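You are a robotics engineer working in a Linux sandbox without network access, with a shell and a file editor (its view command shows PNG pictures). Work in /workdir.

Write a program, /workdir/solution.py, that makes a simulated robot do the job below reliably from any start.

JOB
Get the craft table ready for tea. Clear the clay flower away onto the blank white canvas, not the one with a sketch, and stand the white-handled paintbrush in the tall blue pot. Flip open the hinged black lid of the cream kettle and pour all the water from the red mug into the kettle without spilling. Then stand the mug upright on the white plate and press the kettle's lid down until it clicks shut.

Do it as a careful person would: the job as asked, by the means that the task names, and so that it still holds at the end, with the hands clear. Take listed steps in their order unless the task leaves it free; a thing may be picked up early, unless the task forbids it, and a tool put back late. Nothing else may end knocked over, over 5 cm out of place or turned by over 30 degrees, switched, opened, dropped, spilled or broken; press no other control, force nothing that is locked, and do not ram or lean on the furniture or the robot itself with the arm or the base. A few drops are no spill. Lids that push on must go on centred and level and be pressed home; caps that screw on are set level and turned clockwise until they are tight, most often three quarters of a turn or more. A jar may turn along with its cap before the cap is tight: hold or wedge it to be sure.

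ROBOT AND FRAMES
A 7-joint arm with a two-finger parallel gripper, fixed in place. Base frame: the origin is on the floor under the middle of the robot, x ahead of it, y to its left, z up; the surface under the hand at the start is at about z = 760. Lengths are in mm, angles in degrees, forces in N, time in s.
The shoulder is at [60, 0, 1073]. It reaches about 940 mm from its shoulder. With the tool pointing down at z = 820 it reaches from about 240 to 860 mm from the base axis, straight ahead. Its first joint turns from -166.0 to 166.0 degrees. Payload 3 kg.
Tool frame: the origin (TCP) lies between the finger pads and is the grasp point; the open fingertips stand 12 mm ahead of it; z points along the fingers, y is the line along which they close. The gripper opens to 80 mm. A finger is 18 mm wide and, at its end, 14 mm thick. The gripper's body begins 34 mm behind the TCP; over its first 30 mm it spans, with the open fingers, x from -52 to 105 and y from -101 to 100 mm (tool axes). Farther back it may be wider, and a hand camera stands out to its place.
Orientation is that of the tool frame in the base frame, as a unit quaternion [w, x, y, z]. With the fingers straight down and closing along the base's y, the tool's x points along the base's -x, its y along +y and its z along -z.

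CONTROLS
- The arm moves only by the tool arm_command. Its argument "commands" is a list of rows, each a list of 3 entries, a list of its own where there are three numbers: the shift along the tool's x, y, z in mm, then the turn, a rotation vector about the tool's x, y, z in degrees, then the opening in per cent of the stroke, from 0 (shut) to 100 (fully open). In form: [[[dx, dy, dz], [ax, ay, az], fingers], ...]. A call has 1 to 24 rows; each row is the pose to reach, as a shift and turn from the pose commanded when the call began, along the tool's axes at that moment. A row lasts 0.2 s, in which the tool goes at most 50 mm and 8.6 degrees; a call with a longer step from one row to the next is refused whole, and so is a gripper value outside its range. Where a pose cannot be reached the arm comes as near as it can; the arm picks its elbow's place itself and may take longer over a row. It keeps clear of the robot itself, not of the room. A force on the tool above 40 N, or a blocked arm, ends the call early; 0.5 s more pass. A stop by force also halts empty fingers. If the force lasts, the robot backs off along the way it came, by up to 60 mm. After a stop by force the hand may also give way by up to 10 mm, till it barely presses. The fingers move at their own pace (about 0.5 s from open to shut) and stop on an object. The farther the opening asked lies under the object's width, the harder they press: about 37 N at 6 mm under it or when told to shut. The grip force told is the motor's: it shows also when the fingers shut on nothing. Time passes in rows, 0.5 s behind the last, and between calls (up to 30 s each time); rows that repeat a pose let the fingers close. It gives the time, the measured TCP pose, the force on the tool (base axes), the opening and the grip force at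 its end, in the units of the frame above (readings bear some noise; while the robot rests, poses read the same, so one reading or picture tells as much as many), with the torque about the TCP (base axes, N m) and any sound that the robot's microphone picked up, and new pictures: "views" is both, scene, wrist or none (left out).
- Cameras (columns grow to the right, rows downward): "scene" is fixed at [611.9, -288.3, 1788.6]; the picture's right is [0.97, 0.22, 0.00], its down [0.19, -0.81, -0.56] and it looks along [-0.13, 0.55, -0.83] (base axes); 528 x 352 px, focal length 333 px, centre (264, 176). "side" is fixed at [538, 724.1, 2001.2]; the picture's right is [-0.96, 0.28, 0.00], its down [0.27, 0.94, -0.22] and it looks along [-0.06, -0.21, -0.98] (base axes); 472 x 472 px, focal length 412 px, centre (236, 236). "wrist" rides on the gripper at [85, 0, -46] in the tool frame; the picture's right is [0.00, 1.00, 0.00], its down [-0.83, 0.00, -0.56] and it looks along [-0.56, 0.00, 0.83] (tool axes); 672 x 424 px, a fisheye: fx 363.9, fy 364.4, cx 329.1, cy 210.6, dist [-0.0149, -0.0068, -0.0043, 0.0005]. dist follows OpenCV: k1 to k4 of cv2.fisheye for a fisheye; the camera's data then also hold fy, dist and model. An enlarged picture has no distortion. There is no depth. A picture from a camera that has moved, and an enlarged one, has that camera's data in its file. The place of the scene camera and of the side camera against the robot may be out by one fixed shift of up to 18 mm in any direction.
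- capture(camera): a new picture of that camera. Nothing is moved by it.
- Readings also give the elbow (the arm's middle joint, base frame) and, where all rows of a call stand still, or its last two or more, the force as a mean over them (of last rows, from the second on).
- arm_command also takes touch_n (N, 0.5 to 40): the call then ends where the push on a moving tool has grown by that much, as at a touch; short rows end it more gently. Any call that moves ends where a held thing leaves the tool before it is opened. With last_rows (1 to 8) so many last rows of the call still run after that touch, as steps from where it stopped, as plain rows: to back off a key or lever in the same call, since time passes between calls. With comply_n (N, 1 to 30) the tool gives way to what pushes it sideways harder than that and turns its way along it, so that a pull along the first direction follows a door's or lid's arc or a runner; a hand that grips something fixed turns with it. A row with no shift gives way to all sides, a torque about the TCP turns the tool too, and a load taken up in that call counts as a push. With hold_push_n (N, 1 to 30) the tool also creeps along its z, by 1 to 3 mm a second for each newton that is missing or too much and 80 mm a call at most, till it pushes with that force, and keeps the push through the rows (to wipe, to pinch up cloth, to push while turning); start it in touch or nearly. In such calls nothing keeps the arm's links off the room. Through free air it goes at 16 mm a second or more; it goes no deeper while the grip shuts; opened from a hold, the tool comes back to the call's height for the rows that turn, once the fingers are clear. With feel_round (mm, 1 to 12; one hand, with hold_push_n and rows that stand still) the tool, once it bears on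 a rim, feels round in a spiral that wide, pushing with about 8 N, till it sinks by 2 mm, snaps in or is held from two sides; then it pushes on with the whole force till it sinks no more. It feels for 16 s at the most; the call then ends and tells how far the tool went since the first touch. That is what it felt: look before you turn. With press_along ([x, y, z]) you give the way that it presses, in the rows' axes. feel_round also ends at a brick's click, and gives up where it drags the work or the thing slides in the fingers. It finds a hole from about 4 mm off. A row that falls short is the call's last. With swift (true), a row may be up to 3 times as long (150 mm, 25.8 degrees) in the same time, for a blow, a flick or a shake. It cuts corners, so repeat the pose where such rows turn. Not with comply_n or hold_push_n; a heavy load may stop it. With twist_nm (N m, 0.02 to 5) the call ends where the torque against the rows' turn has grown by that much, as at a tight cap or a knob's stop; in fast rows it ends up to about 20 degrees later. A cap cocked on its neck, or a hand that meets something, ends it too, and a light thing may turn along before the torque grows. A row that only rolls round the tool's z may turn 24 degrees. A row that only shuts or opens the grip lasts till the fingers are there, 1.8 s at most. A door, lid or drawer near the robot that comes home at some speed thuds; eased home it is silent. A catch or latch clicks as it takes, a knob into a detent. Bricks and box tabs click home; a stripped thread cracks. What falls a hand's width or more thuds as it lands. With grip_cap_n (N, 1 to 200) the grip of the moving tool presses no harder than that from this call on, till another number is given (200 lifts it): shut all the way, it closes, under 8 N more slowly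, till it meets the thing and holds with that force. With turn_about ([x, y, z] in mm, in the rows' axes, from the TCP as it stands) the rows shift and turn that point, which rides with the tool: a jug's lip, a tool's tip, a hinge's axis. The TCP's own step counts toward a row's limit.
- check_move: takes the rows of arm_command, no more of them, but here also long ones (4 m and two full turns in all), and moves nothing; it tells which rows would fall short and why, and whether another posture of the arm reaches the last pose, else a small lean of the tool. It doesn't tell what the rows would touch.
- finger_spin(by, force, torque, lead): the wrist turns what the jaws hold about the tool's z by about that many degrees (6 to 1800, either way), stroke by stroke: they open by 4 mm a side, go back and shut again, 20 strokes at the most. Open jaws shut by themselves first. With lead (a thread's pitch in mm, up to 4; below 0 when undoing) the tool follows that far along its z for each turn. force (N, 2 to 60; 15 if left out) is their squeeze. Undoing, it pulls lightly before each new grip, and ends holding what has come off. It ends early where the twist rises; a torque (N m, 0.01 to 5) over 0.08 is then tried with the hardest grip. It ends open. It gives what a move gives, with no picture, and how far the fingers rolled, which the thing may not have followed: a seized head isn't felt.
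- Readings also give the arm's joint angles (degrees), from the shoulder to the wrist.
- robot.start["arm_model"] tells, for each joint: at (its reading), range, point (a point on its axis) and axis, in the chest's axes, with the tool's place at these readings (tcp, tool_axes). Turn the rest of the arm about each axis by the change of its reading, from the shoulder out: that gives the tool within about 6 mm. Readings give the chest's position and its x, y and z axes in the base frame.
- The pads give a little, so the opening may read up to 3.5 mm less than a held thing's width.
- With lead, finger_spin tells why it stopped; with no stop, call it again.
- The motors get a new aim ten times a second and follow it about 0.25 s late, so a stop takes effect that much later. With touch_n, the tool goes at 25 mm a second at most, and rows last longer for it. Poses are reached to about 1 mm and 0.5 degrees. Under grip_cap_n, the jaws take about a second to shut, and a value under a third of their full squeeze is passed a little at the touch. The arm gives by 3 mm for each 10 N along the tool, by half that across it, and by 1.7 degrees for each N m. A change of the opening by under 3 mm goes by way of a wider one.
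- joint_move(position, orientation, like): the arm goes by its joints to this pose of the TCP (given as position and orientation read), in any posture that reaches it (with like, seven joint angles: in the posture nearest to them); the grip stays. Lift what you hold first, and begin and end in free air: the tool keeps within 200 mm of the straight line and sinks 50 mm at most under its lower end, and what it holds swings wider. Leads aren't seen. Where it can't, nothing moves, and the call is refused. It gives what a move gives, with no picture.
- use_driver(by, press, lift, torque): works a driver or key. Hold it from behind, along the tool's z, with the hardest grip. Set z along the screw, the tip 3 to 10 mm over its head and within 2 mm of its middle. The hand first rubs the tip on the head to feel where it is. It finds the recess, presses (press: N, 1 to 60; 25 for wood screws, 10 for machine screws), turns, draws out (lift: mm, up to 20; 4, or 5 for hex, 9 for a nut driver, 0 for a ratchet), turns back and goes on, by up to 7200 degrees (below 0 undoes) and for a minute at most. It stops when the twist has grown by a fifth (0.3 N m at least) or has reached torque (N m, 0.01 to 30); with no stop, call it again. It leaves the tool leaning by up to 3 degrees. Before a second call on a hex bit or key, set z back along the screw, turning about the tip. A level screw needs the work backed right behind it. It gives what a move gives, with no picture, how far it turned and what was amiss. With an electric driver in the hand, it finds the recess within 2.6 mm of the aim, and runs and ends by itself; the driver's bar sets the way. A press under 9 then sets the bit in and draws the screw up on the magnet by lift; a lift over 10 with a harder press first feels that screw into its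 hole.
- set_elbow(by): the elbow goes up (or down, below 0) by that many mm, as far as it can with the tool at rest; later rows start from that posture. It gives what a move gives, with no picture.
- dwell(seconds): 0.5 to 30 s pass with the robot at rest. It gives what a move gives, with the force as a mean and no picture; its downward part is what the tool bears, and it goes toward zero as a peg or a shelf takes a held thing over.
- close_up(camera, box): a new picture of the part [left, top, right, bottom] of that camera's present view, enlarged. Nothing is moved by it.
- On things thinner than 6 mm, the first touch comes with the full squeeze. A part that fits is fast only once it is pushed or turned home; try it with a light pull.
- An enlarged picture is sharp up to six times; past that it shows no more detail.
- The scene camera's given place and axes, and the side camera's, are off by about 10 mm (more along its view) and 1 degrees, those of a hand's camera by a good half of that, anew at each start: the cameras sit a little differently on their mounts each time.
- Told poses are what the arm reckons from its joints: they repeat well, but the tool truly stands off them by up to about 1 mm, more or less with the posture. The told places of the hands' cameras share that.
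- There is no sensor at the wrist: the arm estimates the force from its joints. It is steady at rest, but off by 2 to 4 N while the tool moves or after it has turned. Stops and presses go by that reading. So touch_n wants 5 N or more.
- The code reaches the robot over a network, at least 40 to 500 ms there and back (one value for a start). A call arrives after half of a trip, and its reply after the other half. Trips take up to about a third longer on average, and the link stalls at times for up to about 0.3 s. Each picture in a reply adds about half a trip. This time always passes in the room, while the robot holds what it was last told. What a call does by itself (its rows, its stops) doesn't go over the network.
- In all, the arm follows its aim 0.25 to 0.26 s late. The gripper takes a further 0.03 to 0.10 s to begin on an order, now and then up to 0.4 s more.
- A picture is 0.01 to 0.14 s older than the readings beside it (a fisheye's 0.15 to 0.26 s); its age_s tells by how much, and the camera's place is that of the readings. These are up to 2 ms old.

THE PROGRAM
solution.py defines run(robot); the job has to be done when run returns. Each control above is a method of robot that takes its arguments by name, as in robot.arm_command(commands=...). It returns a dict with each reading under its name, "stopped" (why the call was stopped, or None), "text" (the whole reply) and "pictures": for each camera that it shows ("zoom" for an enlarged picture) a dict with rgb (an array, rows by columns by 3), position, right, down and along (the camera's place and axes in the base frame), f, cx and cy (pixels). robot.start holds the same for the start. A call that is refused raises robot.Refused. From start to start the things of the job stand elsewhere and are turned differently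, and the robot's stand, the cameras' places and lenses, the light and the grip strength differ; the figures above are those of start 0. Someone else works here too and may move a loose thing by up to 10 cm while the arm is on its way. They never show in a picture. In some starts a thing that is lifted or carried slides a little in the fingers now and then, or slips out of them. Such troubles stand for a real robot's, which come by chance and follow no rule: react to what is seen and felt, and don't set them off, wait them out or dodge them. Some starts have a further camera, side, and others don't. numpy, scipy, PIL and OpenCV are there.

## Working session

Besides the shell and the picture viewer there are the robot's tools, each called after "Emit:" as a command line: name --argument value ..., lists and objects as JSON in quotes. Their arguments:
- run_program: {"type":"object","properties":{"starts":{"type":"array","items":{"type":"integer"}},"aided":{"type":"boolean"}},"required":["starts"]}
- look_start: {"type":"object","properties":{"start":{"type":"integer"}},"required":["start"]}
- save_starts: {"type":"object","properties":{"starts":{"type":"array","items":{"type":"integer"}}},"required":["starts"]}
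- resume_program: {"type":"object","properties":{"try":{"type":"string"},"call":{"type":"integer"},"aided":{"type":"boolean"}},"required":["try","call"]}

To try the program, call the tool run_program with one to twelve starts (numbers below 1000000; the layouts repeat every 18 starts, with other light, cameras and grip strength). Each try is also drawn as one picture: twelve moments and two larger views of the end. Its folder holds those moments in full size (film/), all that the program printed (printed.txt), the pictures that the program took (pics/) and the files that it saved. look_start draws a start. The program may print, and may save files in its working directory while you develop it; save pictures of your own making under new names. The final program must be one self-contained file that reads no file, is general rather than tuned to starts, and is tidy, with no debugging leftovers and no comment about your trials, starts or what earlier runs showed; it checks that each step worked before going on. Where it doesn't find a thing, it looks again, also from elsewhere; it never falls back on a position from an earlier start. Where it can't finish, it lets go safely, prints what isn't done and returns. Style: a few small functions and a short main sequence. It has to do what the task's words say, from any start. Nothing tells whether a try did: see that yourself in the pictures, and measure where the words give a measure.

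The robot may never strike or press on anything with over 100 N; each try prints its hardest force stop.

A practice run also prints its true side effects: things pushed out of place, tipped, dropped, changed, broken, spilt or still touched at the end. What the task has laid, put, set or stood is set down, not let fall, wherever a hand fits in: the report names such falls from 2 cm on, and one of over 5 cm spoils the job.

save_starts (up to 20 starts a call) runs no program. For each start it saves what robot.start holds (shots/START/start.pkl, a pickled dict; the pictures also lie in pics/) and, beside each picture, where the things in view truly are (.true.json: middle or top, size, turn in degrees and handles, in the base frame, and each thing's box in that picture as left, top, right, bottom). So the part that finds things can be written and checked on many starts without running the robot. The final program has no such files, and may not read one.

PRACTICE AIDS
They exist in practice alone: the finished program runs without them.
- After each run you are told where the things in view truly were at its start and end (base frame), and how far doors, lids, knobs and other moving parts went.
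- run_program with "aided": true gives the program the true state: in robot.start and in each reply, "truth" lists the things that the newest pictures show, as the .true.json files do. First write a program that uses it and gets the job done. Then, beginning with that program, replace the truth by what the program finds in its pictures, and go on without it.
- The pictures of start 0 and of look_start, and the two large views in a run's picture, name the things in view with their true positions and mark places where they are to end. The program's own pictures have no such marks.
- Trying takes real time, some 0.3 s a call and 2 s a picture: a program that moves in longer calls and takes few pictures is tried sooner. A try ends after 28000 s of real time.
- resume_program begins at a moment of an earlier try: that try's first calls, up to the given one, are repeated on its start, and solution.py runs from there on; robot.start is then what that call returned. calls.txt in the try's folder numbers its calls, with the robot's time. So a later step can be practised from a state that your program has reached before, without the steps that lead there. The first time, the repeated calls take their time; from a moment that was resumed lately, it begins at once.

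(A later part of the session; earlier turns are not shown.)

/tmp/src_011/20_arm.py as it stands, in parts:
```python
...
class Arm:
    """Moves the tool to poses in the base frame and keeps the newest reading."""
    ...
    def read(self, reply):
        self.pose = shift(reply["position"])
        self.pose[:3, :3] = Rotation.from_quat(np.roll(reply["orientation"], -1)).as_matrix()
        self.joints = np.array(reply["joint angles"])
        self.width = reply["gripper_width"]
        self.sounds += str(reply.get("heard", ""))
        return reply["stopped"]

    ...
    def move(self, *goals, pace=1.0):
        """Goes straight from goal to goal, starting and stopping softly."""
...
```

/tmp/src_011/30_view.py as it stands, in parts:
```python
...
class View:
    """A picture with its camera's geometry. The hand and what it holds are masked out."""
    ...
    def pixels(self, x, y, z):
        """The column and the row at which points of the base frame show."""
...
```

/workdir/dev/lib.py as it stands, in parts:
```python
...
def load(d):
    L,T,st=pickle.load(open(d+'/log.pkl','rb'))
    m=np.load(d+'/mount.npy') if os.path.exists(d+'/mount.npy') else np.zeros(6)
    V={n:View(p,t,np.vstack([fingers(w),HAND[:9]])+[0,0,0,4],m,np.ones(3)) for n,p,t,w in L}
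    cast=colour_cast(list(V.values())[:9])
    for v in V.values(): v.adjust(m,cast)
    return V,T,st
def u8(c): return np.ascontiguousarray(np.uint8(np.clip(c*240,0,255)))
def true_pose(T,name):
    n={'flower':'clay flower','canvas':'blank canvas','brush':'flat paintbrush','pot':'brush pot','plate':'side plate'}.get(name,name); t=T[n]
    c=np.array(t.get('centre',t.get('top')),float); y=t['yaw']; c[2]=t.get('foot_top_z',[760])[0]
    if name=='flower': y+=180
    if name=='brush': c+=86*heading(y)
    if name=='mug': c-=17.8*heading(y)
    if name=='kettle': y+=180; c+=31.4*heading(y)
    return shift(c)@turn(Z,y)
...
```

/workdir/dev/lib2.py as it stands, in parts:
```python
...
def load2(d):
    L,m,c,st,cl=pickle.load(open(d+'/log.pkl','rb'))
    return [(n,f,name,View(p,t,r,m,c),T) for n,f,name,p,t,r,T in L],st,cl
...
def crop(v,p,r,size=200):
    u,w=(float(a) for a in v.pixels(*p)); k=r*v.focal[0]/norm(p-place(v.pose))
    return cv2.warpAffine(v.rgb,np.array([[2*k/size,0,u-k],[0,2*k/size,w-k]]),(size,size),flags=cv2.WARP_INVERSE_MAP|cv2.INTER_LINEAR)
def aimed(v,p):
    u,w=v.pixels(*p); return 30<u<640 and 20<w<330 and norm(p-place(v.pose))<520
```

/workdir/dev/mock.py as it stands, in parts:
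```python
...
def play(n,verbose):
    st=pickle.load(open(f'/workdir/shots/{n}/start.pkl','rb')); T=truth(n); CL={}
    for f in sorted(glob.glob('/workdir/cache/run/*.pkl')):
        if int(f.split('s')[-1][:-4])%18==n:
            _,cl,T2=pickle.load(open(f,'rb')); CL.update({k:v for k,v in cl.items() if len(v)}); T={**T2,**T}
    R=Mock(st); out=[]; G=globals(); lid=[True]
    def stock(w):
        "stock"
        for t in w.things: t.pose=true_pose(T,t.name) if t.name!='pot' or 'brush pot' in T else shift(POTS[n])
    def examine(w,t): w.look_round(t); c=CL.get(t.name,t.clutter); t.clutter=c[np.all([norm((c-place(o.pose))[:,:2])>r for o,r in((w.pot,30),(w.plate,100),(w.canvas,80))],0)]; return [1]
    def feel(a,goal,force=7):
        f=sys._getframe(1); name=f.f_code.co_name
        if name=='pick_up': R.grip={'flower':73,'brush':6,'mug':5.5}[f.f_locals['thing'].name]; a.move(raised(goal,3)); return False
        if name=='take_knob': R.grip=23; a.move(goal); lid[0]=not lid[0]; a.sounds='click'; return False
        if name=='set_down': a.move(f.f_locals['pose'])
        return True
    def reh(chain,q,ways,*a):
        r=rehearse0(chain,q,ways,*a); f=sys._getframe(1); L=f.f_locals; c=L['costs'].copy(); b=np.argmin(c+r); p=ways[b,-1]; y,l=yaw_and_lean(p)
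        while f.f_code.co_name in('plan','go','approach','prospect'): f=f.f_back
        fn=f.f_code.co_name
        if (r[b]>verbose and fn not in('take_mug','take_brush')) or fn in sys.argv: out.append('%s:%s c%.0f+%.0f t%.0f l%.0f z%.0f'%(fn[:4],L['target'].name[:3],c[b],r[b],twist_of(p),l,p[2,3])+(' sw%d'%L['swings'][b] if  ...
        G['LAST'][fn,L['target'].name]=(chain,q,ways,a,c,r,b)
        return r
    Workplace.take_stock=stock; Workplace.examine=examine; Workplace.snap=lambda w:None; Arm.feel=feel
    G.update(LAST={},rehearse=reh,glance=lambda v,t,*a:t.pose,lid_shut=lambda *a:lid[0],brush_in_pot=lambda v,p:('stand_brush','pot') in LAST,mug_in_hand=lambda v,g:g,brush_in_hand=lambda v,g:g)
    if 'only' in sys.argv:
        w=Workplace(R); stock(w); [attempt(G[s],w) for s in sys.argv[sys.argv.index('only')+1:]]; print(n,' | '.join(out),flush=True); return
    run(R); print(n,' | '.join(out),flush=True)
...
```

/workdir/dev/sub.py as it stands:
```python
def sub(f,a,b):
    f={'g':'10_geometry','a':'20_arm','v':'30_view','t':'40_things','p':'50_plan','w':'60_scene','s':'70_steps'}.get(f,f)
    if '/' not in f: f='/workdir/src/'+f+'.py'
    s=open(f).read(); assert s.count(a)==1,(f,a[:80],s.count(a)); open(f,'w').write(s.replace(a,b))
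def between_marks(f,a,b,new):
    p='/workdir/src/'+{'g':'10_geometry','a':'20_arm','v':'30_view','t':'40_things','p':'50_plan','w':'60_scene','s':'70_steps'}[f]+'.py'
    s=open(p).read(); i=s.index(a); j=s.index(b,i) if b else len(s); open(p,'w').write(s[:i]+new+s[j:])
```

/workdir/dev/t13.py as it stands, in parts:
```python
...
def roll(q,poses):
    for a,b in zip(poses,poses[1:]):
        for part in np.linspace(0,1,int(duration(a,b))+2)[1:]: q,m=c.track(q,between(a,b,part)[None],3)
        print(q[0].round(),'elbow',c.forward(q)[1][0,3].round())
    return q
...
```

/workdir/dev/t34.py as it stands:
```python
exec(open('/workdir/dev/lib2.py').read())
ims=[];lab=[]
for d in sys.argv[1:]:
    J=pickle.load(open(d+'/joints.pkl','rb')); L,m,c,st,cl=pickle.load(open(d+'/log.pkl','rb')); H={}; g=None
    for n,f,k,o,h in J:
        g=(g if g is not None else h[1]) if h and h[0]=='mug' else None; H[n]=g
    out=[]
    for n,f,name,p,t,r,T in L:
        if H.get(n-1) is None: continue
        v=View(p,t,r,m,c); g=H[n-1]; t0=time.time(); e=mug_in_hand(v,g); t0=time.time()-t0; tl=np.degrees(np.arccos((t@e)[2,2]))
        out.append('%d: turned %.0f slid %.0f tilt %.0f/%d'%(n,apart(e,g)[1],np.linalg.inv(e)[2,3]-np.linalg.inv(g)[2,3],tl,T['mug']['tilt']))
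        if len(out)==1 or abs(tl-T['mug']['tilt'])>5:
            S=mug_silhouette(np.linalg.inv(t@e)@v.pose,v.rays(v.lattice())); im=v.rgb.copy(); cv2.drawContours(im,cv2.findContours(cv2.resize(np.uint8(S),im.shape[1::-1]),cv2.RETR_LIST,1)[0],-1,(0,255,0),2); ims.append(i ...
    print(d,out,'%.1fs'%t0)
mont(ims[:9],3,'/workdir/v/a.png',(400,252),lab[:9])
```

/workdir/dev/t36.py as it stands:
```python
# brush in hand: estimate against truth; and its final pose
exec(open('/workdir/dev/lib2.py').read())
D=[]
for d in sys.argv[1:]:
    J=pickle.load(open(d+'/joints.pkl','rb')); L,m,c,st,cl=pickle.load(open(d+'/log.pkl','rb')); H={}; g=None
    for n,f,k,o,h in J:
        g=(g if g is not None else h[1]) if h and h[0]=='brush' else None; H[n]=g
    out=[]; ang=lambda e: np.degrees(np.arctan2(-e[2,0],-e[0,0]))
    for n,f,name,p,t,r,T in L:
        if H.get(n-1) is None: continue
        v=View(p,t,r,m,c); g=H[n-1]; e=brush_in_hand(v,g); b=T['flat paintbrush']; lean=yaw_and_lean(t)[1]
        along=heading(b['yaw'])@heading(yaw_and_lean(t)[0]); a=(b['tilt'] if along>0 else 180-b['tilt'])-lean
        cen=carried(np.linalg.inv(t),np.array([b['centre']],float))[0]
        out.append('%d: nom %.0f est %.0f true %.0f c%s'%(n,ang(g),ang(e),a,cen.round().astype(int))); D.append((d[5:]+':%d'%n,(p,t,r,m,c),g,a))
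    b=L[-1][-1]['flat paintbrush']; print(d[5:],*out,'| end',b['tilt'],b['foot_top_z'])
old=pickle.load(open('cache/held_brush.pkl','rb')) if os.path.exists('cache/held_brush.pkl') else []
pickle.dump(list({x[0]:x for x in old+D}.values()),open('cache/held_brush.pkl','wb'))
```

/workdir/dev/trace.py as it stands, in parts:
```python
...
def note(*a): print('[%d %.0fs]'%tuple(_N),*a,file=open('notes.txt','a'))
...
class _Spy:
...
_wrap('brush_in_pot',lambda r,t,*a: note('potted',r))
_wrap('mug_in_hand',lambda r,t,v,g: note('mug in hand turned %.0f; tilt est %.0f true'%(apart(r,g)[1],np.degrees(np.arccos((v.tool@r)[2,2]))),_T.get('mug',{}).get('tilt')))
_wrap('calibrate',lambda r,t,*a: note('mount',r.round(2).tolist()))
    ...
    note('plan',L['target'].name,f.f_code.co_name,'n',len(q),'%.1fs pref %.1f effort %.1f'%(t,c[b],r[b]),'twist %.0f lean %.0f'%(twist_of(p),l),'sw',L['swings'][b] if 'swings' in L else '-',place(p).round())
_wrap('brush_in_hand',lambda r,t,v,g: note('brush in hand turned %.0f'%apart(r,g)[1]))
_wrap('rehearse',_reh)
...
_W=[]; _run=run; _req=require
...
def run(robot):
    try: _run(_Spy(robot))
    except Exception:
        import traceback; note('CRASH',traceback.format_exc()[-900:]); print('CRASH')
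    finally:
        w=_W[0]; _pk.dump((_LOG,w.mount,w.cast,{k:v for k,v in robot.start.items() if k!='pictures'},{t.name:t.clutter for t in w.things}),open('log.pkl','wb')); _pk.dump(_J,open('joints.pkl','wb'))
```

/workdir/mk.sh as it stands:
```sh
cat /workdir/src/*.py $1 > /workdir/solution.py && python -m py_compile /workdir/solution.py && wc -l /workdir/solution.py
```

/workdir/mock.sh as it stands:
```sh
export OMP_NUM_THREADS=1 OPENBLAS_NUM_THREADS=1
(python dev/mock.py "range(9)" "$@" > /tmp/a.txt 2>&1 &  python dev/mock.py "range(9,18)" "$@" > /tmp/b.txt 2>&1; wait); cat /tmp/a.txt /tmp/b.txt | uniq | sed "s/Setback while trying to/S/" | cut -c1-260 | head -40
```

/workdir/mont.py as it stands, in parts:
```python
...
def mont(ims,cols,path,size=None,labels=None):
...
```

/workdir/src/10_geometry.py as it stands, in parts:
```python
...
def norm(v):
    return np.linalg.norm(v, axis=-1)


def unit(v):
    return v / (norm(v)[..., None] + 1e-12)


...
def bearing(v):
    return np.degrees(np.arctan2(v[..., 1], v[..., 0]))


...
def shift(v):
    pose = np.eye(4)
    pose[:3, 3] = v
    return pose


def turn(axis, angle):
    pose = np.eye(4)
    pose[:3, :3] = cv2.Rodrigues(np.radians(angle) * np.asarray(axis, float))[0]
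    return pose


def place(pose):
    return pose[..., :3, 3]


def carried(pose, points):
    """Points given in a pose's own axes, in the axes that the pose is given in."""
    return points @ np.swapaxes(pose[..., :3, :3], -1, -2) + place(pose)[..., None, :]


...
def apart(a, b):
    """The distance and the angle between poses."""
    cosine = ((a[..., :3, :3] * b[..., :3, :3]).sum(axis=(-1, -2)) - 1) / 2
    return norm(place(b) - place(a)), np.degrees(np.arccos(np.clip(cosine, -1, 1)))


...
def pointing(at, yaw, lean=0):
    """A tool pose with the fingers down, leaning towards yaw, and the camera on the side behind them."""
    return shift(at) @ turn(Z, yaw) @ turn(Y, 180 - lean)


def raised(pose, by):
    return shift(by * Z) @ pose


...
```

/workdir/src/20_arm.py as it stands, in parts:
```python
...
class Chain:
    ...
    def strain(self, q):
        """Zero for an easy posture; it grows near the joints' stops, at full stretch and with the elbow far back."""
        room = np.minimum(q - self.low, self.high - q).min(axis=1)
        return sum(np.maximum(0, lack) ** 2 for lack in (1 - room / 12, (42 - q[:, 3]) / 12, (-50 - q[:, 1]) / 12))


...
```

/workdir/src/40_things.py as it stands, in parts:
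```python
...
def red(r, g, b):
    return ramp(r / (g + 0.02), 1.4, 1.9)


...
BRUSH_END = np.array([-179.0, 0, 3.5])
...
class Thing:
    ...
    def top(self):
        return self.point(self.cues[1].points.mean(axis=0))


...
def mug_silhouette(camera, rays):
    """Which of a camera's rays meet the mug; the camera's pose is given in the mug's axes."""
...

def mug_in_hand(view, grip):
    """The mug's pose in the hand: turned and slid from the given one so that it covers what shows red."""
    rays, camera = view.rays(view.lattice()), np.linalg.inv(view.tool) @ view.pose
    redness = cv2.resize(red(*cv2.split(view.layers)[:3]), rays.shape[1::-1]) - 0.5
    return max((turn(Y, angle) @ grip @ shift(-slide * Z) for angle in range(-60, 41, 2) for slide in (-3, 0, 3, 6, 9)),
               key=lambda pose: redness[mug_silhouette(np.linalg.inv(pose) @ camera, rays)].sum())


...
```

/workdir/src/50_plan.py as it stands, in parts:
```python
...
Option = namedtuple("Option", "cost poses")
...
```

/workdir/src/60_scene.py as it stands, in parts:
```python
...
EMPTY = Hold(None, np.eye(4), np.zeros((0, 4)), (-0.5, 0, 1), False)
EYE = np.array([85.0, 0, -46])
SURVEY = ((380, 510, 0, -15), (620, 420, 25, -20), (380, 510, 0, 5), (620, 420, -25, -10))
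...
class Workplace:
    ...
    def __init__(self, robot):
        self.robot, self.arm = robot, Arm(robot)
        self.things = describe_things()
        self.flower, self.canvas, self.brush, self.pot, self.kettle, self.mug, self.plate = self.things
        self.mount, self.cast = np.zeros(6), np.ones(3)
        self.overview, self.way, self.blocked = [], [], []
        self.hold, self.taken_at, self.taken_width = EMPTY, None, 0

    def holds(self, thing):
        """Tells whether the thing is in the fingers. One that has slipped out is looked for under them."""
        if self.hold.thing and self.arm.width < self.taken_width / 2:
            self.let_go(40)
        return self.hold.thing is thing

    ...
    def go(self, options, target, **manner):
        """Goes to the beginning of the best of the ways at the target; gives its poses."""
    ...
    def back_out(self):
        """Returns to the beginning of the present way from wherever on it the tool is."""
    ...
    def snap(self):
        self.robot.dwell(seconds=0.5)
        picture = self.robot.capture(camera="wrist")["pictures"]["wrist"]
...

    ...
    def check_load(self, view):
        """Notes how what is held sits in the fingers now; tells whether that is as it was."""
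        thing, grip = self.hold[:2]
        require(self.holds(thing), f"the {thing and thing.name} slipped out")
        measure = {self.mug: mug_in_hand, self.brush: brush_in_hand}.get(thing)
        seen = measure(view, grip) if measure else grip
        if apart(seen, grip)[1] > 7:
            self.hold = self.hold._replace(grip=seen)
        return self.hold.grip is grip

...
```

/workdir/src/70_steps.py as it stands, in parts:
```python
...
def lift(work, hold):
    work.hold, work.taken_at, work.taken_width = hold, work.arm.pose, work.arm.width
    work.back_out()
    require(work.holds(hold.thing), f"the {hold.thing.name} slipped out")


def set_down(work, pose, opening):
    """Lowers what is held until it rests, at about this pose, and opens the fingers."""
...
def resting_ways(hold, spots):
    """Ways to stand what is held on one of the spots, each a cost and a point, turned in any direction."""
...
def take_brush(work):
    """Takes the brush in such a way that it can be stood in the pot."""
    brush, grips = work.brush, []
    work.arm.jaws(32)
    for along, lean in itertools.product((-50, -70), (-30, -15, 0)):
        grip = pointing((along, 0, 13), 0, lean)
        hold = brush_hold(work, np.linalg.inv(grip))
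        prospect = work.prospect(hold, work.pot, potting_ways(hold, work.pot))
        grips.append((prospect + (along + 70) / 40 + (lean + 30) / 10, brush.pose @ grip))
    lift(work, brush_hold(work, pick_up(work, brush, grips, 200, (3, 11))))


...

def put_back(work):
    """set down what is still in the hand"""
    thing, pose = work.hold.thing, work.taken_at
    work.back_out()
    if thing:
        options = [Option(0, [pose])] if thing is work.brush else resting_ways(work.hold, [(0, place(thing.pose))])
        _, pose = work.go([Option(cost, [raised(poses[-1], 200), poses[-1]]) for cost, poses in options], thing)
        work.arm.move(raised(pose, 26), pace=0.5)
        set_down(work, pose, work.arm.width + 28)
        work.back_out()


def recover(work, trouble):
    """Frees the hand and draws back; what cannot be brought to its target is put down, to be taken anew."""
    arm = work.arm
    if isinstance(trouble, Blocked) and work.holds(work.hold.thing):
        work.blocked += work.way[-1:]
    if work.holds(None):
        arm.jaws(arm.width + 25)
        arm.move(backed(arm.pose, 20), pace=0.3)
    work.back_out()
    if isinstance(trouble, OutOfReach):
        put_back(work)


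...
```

View /workdir/v/a.png

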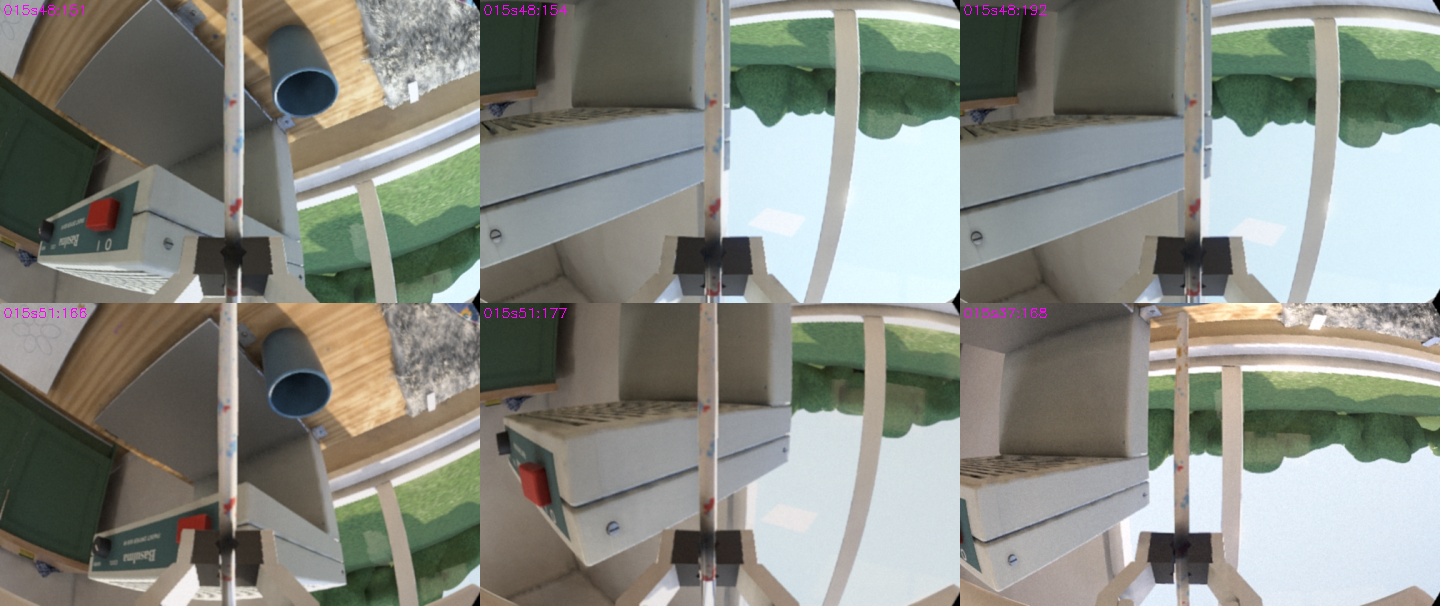

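```bash
cd /workdir && export OMP_NUM_THREADS=1 OPENBLAS_NUM_THREADS=1; sed -i "s/a=(b\['tilt'\] if along>0 else 180-b\['tilt'\])-lean/a=b['tilt']-lean/" dev/t36.py; python dev/t36.py runs/013* runs/014* runs/015* >/dev/null; cat > dev/t37.py <<'E'
exec(open('/workdir/dev/lib2.py').read())
rows=[]
for i,x,g,a in pickle.load(open('cache/held_brush.pkl','rb')):
    v=View(*x); pivot=np.array([place(np.linalg.inv(g))[0],0,3.5]); pad=carried(g,pivot[None])[0]*(1,0,1); p=pointing(pad,0,a)@shift(-pivot)
    P=BRUSH_END+np.arange(0,120,.2)[None,:,None]*X+np.arange(-4.4,4.4,.2)[:,None,None]*Y+3*Z
    im=cv2.remap(v.layers[...,:3],*v.pixels(*np.moveaxis(carried(v.tool@p,P),-1,0)),cv2.INTER_LINEAR); im=u8(im)
    if i.split(':')[0] not in [r[0] for r in rows[-2:-1]]: cv2.putText(im,i+' %.0f'%a,(2,12),0,.4,(0,255,0)); rows.append((i.split(':')[0],im))
R=[r[1] for r in rows][:36]; R+=[R[0]*0]*(len(R)%2); cv2.imwrite('v/a.png',np.hstack([np.vstack(R[:len(R)//2]),np.vstack(R[len(R)//2:])])[...,::-1])
E
python dev/t37.py
```

```text
(no output)
```

View /workdir/v/a.png

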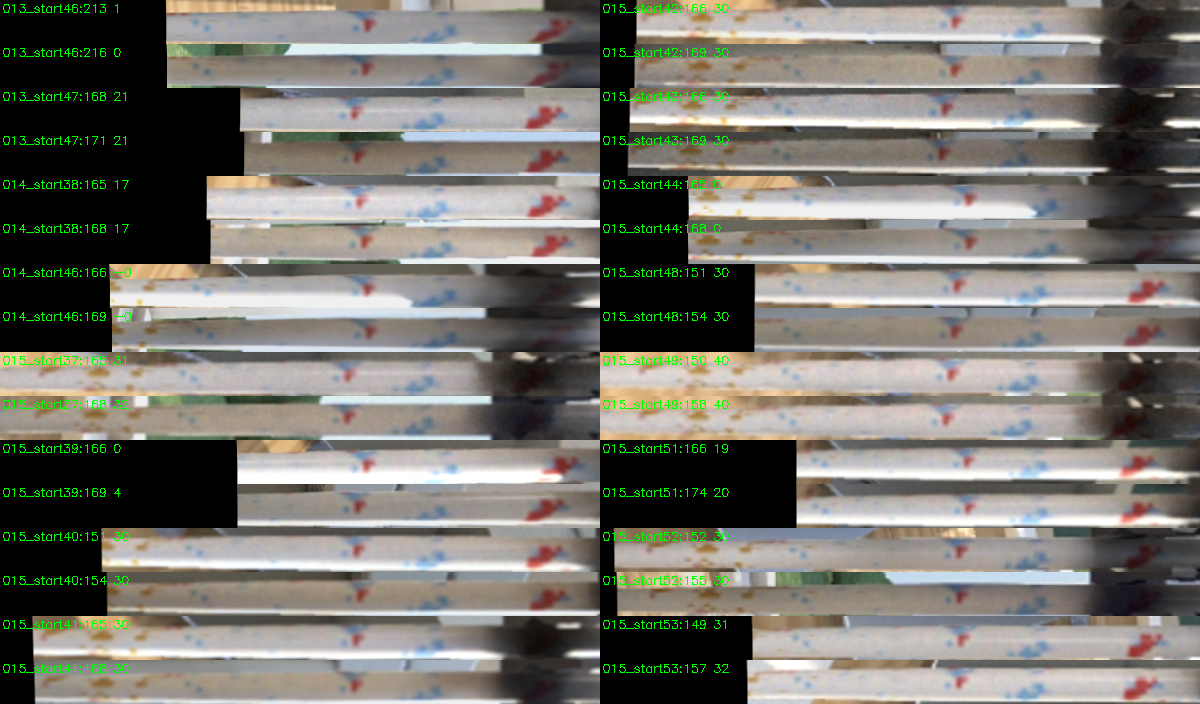

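```bash
cd /workdir && export OMP_NUM_THREADS=1 OPENBLAS_NUM_THREADS=1; python - <<'E'
exec(open('dev/sub.py').read())
between_marks('t','def brush_in_hand',None,'''def paint_specks(view, grip, length):
    """A map of the tints on this much of the brush's handle, supposing that it is held with this grip."""
    along, across = np.mgrid[-8:length:0.3, -2.4:2.5:0.3][..., None]
    points = carried(view.tool @ grip, BRUSH_END + along * X + (across - grip[1, 3]) * Y + 3 * Z)
    r, _, b, _ = cv2.split(cv2.remap(view.layers, *view.pixels(*np.moveaxis(points, -1, 0)), cv2.INTER_LINEAR))
    tint = np.log((r + 0.05) / (b + 0.05))
    return np.tanh(6 * (tint - ndimage.median_filter(tint, (61, 1))))


def brush_in_hand(view, first_view, grip):
    """The brush's pose in the hand: turned from the grip that the first view shows so that the specks agree."""
    pivot = np.array([place(np.linalg.inv(grip))[0], 0, BRUSH_END[2]])
    length = norm(pivot - BRUSH_END) - 8
    pattern = paint_specks(first_view, grip, length)[20:-20, 2:-2]
    return max((grip @ shift(pivot) @ turn(-Y, angle) @ shift(-pivot) for angle in range(-20, 61)),
               key=lambda pose: cv2.matchTemplate(paint_specks(view, pose, length), pattern, cv2.TM_CCORR_NORMED).max())
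''')
E
cat > dev/t38.py <<'E'
exec(open('/workdir/dev/lib2.py').read())
D=[]; ang=lambda e: np.degrees(np.arctan2(-e[2,0],-e[0,0]))
for i,x,g,a in pickle.load(open('cache/held_brush.pkl','rb')):
    v=View(*x); pivot=np.array([place(np.linalg.inv(g))[0],0,3.5]); D.append((i,v,g@shift(pivot)@turn(-Y,a-ang(g))@shift(-pivot),a,pivot[0]))
same=[];other=[]
for i,v,g,a,p in D:
    assert abs(ang(g)-a)<.5
    for j,w,h,b,q in D[::2]:
        if i!=j and abs(p-q)<4:
            t=time.time(); e=ang(brush_in_hand(v,w,h))-a; t=time.time()-t; (same if i[:11]==j[:11] else other).append(e)
            if abs(e)>5: print(i,j,round(a),round(b),round(e))
print(t,len(same),np.percentile(np.abs(same),(50,90,100)),len(other),np.percentile(np.abs(other),(50,90,100)))
E
python dev/t38.py | tail -30
```

```text
015_start44:165 015_start52:152 0 30 17
015_start44:168 015_start37:165 0 31 15
015_start44:168 015_start41:165 0 30 17
015_start44:168 015_start42:166 0 30 17
015_start44:168 015_start43:166 0 30 15
015_start44:168 015_start49:150 0 40 20
015_start44:168 015_start49:161 0 40 20
015_start44:168 015_start52:152 0 30 17
015_start48:151 015_start39:166 30 0 8
015_start48:154 015_start39:166 30 0 10
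015_start48:162 015_start39:166 30 0 10
015_start48:170 015_start39:166 30 0 9
015_start48:173 015_start39:166 30 0 10
015_start48:181 015_start39:166 30 0 10
015_start48:189 015_start39:166 30 0 10
015_start48:192 015_start39:166 30 0 10
015_start49:150 015_start44:165 40 0 6
015_start49:158 014_start46:166 40 0 6
015_start49:158 015_start44:165 40 0 6
015_start49:161 014_start46:166 40 0 6
015_start49:161 015_start44:165 40 0 6
015_start51:166 015_start39:166 19 0 18
015_start51:174 015_start39:166 20 0 19
015_start51:177 015_start39:166 19 0 19
015_start52:152 015_start44:165 30 0 5
015_start52:155 015_start44:165 30 0 6
015_start53:149 015_start39:166 31 0 8
015_start53:157 015_start39:166 32 0 9
015_start53:160 015_start39:166 33 0 9
0.41196298599243164 50 [0.27 1.15 3.04] 293 [ 1.85 13.85 20.45]
```

```bash
cd /workdir && export OMP_NUM_THREADS=1 OPENBLAS_NUM_THREADS=1; cat > dev/t39.py <<'E'
exec(open('/workdir/dev/t38.py').read().split('same=')[0])
X_={d[0]:d for d in D}; rows=[]
for i,j in(('015_start44:168','015_start41:165'),('015_start51:166','015_start39:166'),('015_start48:154','015_start39:166')):
    _,v,g,a,p=X_[i]; _,w,h,b,q=X_[j]; pivot=np.array([q,0,3.5]); L=norm(pivot-BRUSH_END)-8; ref=paint_specks(w,h,L); pat=ref[20:-20,2:-2]
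    f=lambda an: paint_specks(v,h@shift(pivot)@turn(-Y,an-b)@shift(-pivot),L)
    print(round(a),[int(100*cv2.matchTemplate(f(an),pat,cv2.TM_CCORR_NORMED).max()) for an in range(-9,52,3)])
    rows+=[ref.T,f(a).T,f(a+15).T,0*ref.T[:3]-1]
cv2.imwrite('v/a.png',cv2.resize(np.uint8(127+127*np.vstack([np.pad(r,((0,0),(0,440-r.shape[1]))) for r in rows])),None,fx=2.5,fy=2.5))
E
python dev/t39.py
```

```text
0 [15, 59, 75, 61, 42, 35, 29, 41, 55, 59, 50, 40, 36, 30, 26, 20, 16, 20, 20, 25, 24]
19 [7, 32, 56, 58, 57, 55, 53, 53, 51, 50, 49, 50, 57, 64, 70, 75, 74, 63, 49, 44, 48]
30 [6, 6, 8, 39, 60, 59, 58, 56, 55, 54, 53, 52, 52, 52, 62, 74, 80, 77, 63, 50, 48]
```

View /workdir/v/a.png

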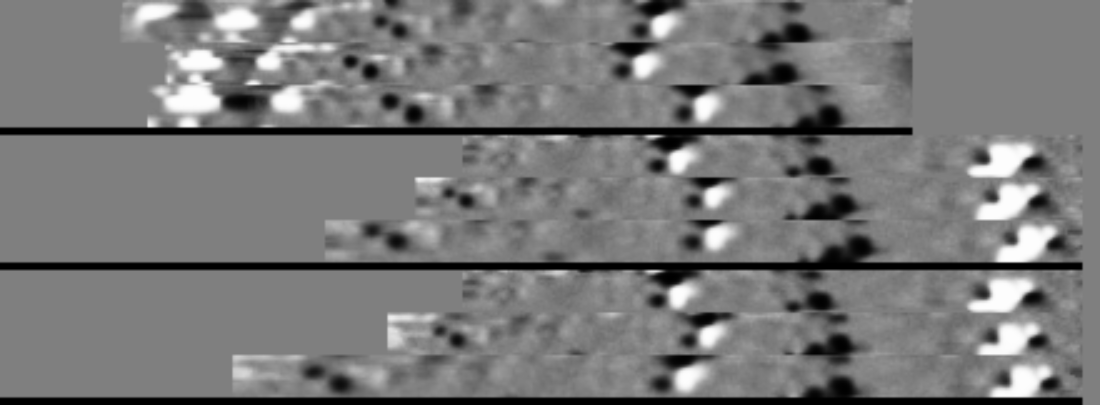

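```bash
cd /workdir && export OMP_NUM_THREADS=1 OPENBLAS_NUM_THREADS=1; python - <<'E'
exec(open('dev/sub.py').read())
sub('t','range(-20, 61)','range(-45, 61)')
sub('dev/t38.py','abs(p-q)<4','abs(p-q)<4 and p<-62')
sub('s','''    for along, lean in itertools.product((-50, -70), (-30, -15, 0)):
        grip = pointing((along, 0, 13), 0, lean)''','''    for lean in (-30, -20, -10, 0):
        grip = pointing((-70, 0, 13), 0, lean)''')
sub('s','prospect + (along + 70) / 40 + (lean + 30) / 10','prospect + (lean + 30) / 10')
E
python dev/t38.py | tail -30;  sh mock.sh 3 pick_up only stand_brush
```

```text
015_start37:165 014_start46:166 31 0 6
015_start37:165 015_start44:165 31 0 7
015_start37:168 015_start44:165 32 0 6
015_start41:165 015_start44:165 30 0 5
015_start41:168 015_start44:165 30 0 6
015_start42:166 015_start44:165 30 0 5
015_start43:166 015_start44:165 30 0 5
015_start43:169 015_start44:165 30 0 5
015_start44:165 015_start43:166 0 30 -5
015_start44:168 015_start43:166 0 30 -5
015_start49:150 015_start44:165 40 0 6
015_start49:158 014_start46:166 40 0 6
015_start49:158 015_start44:165 40 0 6
015_start49:161 014_start46:166 40 0 6
015_start49:161 015_start44:165 40 0 6
015_start52:152 015_start44:165 30 0 5
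015_start52:155 015_start44:165 30 0 6
0.4950897693634033 11 [0.32 1.15 1.22] 133 [1.54 5.29 7.22]
0 pick:bru c0+0 t-63 l-30 z781 | stan:pot c0+0 t-22 l60 z1210
1 pick:bru c0+0 t-130 l-30 z781 | stan:pot c0+0 t-22 l60 z1210
2 pick:bru c2+0 t20 l-20 z781 | stan:pot c1+0 t-21 l62 z1210
3 pick:bru c6+2 t67 l-10 z781 sw-70 | stan:pot c2+1 t-32 l64 z1210 sw35
4 pick:bru c3+0 t-123 l-30 z781 | stan:pot c1+1 t-54 l68 z1210 sw35
5 pick:bru c1+0 t41 l-30 z781 | stan:pot c0+1 t-43 l60 z1210
6 pick:bru c0+0 t-28 l-30 z781 | stan:pot c0+0 t-43 l60 z1210
7 pick:bru c1+0 t-96 l-30 z781 | stan:pot c0+0 t-43 l60 z1210
8 pick:bru c5+3 t22 l-10 z781 | stan:pot c2+1 t-21 l64 z1210
9 pick:bru c2+0 t110 l-20 z781 sw-35 | stan:pot c1+0 t-32 l62 z1210
10 pick:bru c9+9 t126 l-10 z781 sw-70 | stan:pot c2+4 t-32 l64 z1210 sw-35
11 pick:bru c2+0 t40 l-20 z781 | stan:pot c1+0 t-43 l62 z1210
12 pick:bru c3+1 t57 l-30 z781 | stan:pot c1+1 t-43 l68 z1210 sw35
13 pick:bru c0+0 t-30 l-30 z781 | stan:pot c0+0 t-22 l60 z1210
14 pick:bru c2+1 t194 l-20 z781 sw-35 | stan:pot c1+0 t-43 l62 z1210
15 pick:bru c8+4 t79 l-20 z781 sw-70 | stan:pot c1+1 t-43 l70 z1210 sw35
16 pick:bru c2+2 t-130 l-20 z781 sw-35 | stan:pot c1+0 t43 l62 z1210
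17 pick:bru c2+0 t-46 l-20 z781 | stan:pot c1+0 t-43 l62 z1210
```

```bash
cd /workdir && export OMP_NUM_THREADS=1 OPENBLAS_NUM_THREADS=1; python - <<'E'
import pickle
L=pickle.load(open('runs/015_start51/log.pkl','rb'))[0]
for k in('mug','kettle','kettle lid'): print(L[5][-1].get(k),L[-1][-1][k])
print(list(L[-1][-1]))
J=pickle.load(open('runs/015_start51/joints.pkl','rb'))
exec(open('/workdir/dev/lib2.py').read())
def P(o):
    p=shift(o['position']); p[:3,:3]=Rotation.from_quat(np.roll(o['orientation'],-1)).as_matrix(); return p
G=[(P(a[3])@shift(b[2]['commands'][-1][0])@turn(b[2]['commands'][-1][1],1)).round(4).tolist() for a,b in zip(J,J[1:]) if 294<=b[0]<=298]
open('/tmp/t.py','w').write('''
def run(robot):
    arm=Arm(robot); G=np.array(%r)
    for k in (3,5):
        steps=np.linalg.inv(arm.pose)@G[:k]; spins=Rotation.from_matrix(steps[:,:3,:3]).as_rotvec(degrees=True)
        r=robot.check_move(commands=[[a.tolist(),b.tolist(),0] for a,b in zip(place(steps),spins)]); print({k:v for k,v in r.items() if k!='pictures'})
'''%G)
E
sh mk.sh /tmp/t.py
```

```text
{'name': 'mug', 'centre': [465.0, 113.0, 807.0], 'size': [116.0, 78.0, 95.0], 'yaw': -63.0, 'tilt': 0, 'foot_top_z': [760.0, 855.0], 'handles': [[490.0, 65.0, 815.0]]} {'name': 'mug', 'centre': [377.0, 772.0, 814.0], 'size': [116.0, 78.0, 95.0], 'yaw': -1.0, 'tilt': 0, 'foot_top_z': [766.0, 861.0], 'handles': [[430.0, 771.0, 822.0]]}
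{'name': 'kettle', 'centre': [352.0, 443.0, 858.0], 'size': [219.0, 156.0, 196.0], 'yaw': 169.0, 'tilt': 0, 'foot_top_z': [760.0, 956.0], 'handles': [[260.0, 460.0, 873.0]]} {'name': 'kettle', 'centre': [352.0, 444.0, 858.0], 'size': [219.0, 156.0, 196.0], 'yaw': 169.0, 'tilt': 0, 'foot_top_z': [760.0, 956.0], 'handles': [[260.0, 461.0, 873.0]]}
{'name': 'kettle lid', 'centre': [380.0, 437.0, 959.0], 'handles': [[396.0, 435.0, 982.0]], 'moves': 'turns', 'axis': [-0.18, -0.98, 0.0], 'pivot': [323.0, 448.0, 959.0], 'now': -0.0, 'shut_open': [0.0, 82.0]} {'name': 'kettle lid', 'centre': [380.0, 438.0, 959.0], 'handles': [[396.0, 436.0, 982.0]], 'moves': 'turns', 'axis': [-0.18, -0.98, 0.0], 'pivot': [323.0, 449.0, 959.0], 'now': -0.0, 'shut_open': [0.0, 82.0]}
['clay flower', 'blank canvas', 'flat paintbrush', 'kettle lid', 'mug', 'kettle', 'side plate', 'kettle switch', 'silver bottle flip lid', 'dryer switch', 'dryer heat dial', 'sketched canvas', 'blue paint dish', 'yellow paint dish', 'red paint dish', 'ivory bottle flip lid', 'silver paint bottle', 'stone taupe bottle flip lid', 'clay heart', 'ivory paint bottle', 'wide paintbrush', 'brush pot', 'fine paintbrush', 'raw sienna paint bottle', 'snow white paint bottle', 'right table drawer', 'raw sienna bottle flip lid', 'water pot', 'left table drawer']
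1313 /workdir/solution.py
```

Emit:
resume_program --try "015_start51" --call 293

```text
start 51: the program ran to its end; ended at 590 s after 2 calls; force stops 0; side effects: mug is still touched; picture: runs/016_start51/film.png
truly, at the start (base frame, mm): clay flower middle [749.0, 381.0, 789.0], turned -180.0 degrees; blank canvas middle [654.0, 52.0, 768.0], turned 104.0 degrees; flat paintbrush middle [645.0, 345.0, 772.0], turned 108.0 degrees; brush pot top [962.0, 35.0, 764.0], turned 164.0 degrees; kettle lid middle [380.0, 437.0, 959.0], turned to -0.0 degrees (shut 0.0, open 82.0); mug middle [465.0, 113.0, 807.0], turned -63.0 degrees; kettle middle [352.0, 443.0, 858.0], turned 169.0 degrees; side plate middle [349.0, 790.0, 770.0], turned 133.0 degrees
truly, at the end (base frame, mm): clay flower middle [633.0, 55.0, 794.0], turned 178.0 degrees; blank canvas middle [654.0, 52.0, 768.0], turned 104.0 degrees; flat paintbrush middle [940.0, 51.0, 855.0], turned 142.0 degrees; brush pot top [962.0, 35.0, 764.0], turned 164.0 degrees; kettle lid middle [329.0, 446.0, 1016.0], turned to 82.0 degrees (shut 0.0, open 82.0); mug middle [373.0, 601.0, 1126.0], turned 49.0 degrees; kettle middle [351.0, 443.0, 858.0], turned 170.0 degrees; side plate middle [349.0, 790.0, 770.0], turned 133.0 degrees; kettle switch middle [343.0, 542.0, 782.0], turned to 0.0 degrees (shut 0.0, open 14.0)
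truly, parts that move: kettle lid turns from 0 (shut) to 82 (open) degrees: -0 at the start, -0 to 82 on the way, 82 at the end; kettle switch turns from 0 (shut) to 14 (open) degrees: -0 at the start, -0 to -0 on the way, 0 at the end; silver bottle flip lid turns from 0 (shut) to 150 (open) degrees: -0 at the start, -0 to -0 on the way, -0 at the end; dryer switch turns from -10 (shut) to 10 (open) degrees: -10 at the start, -10 to -10 on the way, -10 at the end; dryer heat dial turns from -50 (shut) to 50 (open) degrees: -50 at the start, -50 to -50 on the way, -50 at the end; ivory bottle flip lid turns from 0 (shut) to 150 (open) degrees: -0 at the start, -0 to -0 on the way, -0 at the end; stone taupe bottle flip lid turns from 0 (shut) to 150 (open) degrees: -0 at the start, -0 to -0 on the way, -0 at the end; right table drawer slides from 0 (shut) to 330 (open) mm: 0 at the start, 0 to 0 on the way, 0 at the end
{'stopped': None, 'text': 'every row is in reach', 'every row is in reach': ''}
{'stopped': None, 'text': 'every row is in reach', 'every row is in reach': ''}
```

```bash
cd /workdir && export OMP_NUM_THREADS=1 OPENBLAS_NUM_THREADS=1; python - <<'E'
exec(open('/workdir/dev/lib2.py').read())
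ims=[];lab=[]
for d in ('runs/014_start38','runs/015_start51','runs/015_start40','runs/015_start44'):
    L,st,cl=load2(d); c=[[],[]]
    for n,f,name,v,T in L:
        q=true_pose(T,'mug'); p=place(q)+95*Z
        if q[2,3]<770 and aimed(v,p): c[int(q[2,3]>763)].append((unit(place(v.pose)-p)[2],n,v,p))
    for k in(0,1):
        s,n,v,p=max(c[k],key=lambda x:x[0]); ims.append(crop(v,p,60,260)); lab.append('%s %s %d'%(d[5:],('before','after')[k],n))
mont(ims,4,'/workdir/v/a.png',(260,260),lab)
E
```

```text
(no output)
```

View /workdir/v/a.png

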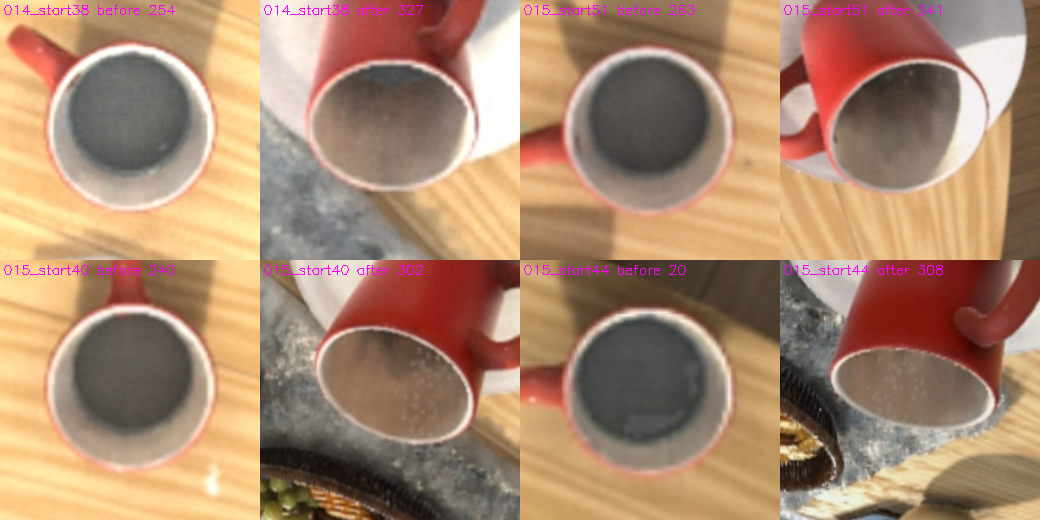

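```bash
cd /workdir && export OMP_NUM_THREADS=1 OPENBLAS_NUM_THREADS=1; python - <<'E'
exec(open('dev/sub.py').read())
sub('t','range(-45, 61)','range(-20, 61)')
sub('a','''        """Zero for an easy posture; it grows near the joints' stops, at full stretch and with the elbow far back."""
        room = np.minimum(q - self.low, self.high - q).min(axis=1)
        return sum(np.maximum(0, lack) ** 2 for lack in (1 - room / 12, (42 - q[:, 3]) / 12, (-50 - q[:, 1]) / 12))
''','''        """Grows from zero near the joints' stops, with a straight elbow or wrist, and with the elbow far back."""
        to_stop = np.minimum(q - self.low, self.high - q).min(axis=1)
        return sum((np.maximum(0, lack) / 12) ** 2 for lack in (18 - to_stop, 42 - q[:, 3], 22 - q[:, 5], -45 - q[:, 1]))
''')
sub('w','''        self.hold, self.taken_at, self.taken_width = EMPTY, None, 0
''','''        self.hold, self.taken = EMPTY, None
''')
sub('w','self.taken_width / 2','self.taken.width / 2')
sub('w','''EYE = np''','''# The grip, the fingers' opening and the camera's view at the moment when the thing was taken.
Taken = namedtuple("Taken", "grip width view")
EYE = np''')
sub('w','''        measure = {self.mug: mug_in_hand, self.brush: brush_in_hand}.get(thing)
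        seen = measure(view, grip) if measure else grip
''','''        measure = {self.mug: mug_in_hand, self.brush: brush_in_hand}.get(thing)
        seen = measure(view, self.taken) if measure else grip
''')
sub('t','''def mug_in_hand(view, grip):
    """The mug's pose in the hand: turned and slid from the given one so that it covers what shows red."""''','''def mug_in_hand(view, taken):
    """The mug's pose in the hand: turned and slid from how it was taken so that it covers what shows red."""''')
sub('t','''    return max((turn(Y, angle) @ grip @ shift(-slide * Z) for angle in range(-60, 41, 2) for slide in (-3, 0, 3, 6, 9)),
               key=lambda pose: redness[mug_silhouette(np.linalg.inv(pose) @ camera, rays)].sum())
''','''    poses = (turn(Y, angle) @ taken.grip @ shift(-slide * Z) for angle in range(-60, 41, 2) for slide in (-3, 0, 3, 6, 9))
    return max(poses, key=lambda pose: redness[mug_silhouette(np.linalg.inv(pose) @ camera, rays)].sum())
''')
between_marks('t','def brush_in_hand',None,'''def brush_in_hand(view, taken):
    """The brush's pose in the hand: turned from how it was taken so that the specks on its handle agree."""
    pivot = np.array([place(np.linalg.inv(taken.grip))[0], 0, BRUSH_END[2]])
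    length = norm(pivot - BRUSH_END) - 8
    pattern = paint_specks(taken.view, taken.grip, length)[20:-20, 2:-2]

    def agreement(pose):
        return cv2.matchTemplate(paint_specks(view, pose, length), pattern, cv2.TM_CCORR_NORMED).max()

    return max((taken.grip @ shift(pivot) @ turn(-Y, angle) @ shift(-pivot) for angle in range(-20, 61)), key=agreement)
''')
sub('s','work.hold, work.taken_at, work.taken_width = hold, work.arm.pose, work.arm.width','work.hold, work.taken = hold, Taken(hold.grip, work.arm.width, work.snap())')
between_marks('s','def put_back','def recover','''def put_back(work):
    """set down what is still in the hand"""
    thing = work.hold.thing
    work.back_out()
    if thing:
        upright = [option.poses[-1] for option in resting_ways(work.hold, [(0, place(thing.pose))])]
        poses = upright if thing is work.mug else [work.taken.view.tool]
        _, pose = work.go([Option(0, [raised(pose, 200), pose]) for pose in poses], thing)
        work.arm.move(raised(pose, 26), pace=0.5)
        set_down(work, pose, work.arm.width + 28)
        work.back_out()


''')
sub('dev/mock.py',"mug_in_hand=lambda v,g:g,brush_in_hand=lambda v,g:g","mug_in_hand=lambda v,g:g.grip,brush_in_hand=lambda v,g:g.grip")
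sub('dev/trace.py',"note('brush in hand turned %.0f'%apart(r,g)[1])","note('brush in hand turned %.0f; tilt est %.0f true'%(apart(r,g.grip)[1],np.degrees(np.arccos((v.tool@r)[2,2]))),_T.get('flat paintbrush',{}).get('tilt'))")
sub('dev/trace.py',"true'%(apart(r,g)[1]","true'%(apart(r,g.grip)[1]")
sub('dev/trace.py',"    try: _run(_Spy(robot))\n","""    try:
        _run(_Spy(robot)); w=_W[0]; p=w.mug.top(); note('END')
        w.go([Option(abs(l+20)/10,[shift((0,0,0))@(lambda o:shift(p+250*Z-carried(o,EYE[None])[0])@o)(pointing(p,bearing(p)+t,l))]) for t in(-90,90,150) for l in(-30,-20,-10)],w.mug); v=w.snap()
        u,q=(int(a) for a in v.pixels(*p)); cv2.imwrite('mug_end.png',v.rgb[max(0,q-80):q+80,max(0,u-80):u+80,::-1])
""")
sub('dev/t34.py','mug_in_hand(v,g)','mug_in_hand(v,Taken(g,0,0))')
E
time sh mock.sh 7 pour_water; sh mk.sh dev/trace.py
```

```text
0 pour:ket c4+0 t82 l-84 z1121 s-1
1 pour:ket c4+0 t81 l-84 z1121 s-1
2 pour:ket c4+0 t85 l-84 z1121 s+1
3 pour:ket c4+0 t115 l-84 z1121 s-1
4 pour:ket c4+14 t139 l-84 z1121 s-1
5 pour:ket c4+0 t90 l-84 z1121 s-1
6 pour:ket c4+4 t164 l-92 z1123 s+1
7 pour:ket c4+18 t56 l-84 z1121 s-1
8 pour:ket c4+2 t154 l-84 z1121 s-1
9 pour:ket c4+0 t98 l-84 z1121 s+1
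10 pick:bru c10+9 t126 l-10 z781 sw-70 | pour:ket c4+10 t92 l-84 z1121 s-1
11 pour:ket c4+11 t-59 l-84 z1121 s-1
12 pour:ket c4+2 t60 l-84 z1121 s-1
13 pour:ket c4+23 t49 l-84 z1121 s+1
14 pour:ket c4+2 t94 l-84 z1121 s+1
15 pour:ket c4+0 t83 l-84 z1121 s-1
16 pour:ket c4+3 t62 l-84 z1121 s-1
17 pour:ket c4+0 t76 l-84 z1121 s-1
1392 /workdir/solution.py
real	4m26.306s
user	8m36.405s
sys	0m5.825s
```

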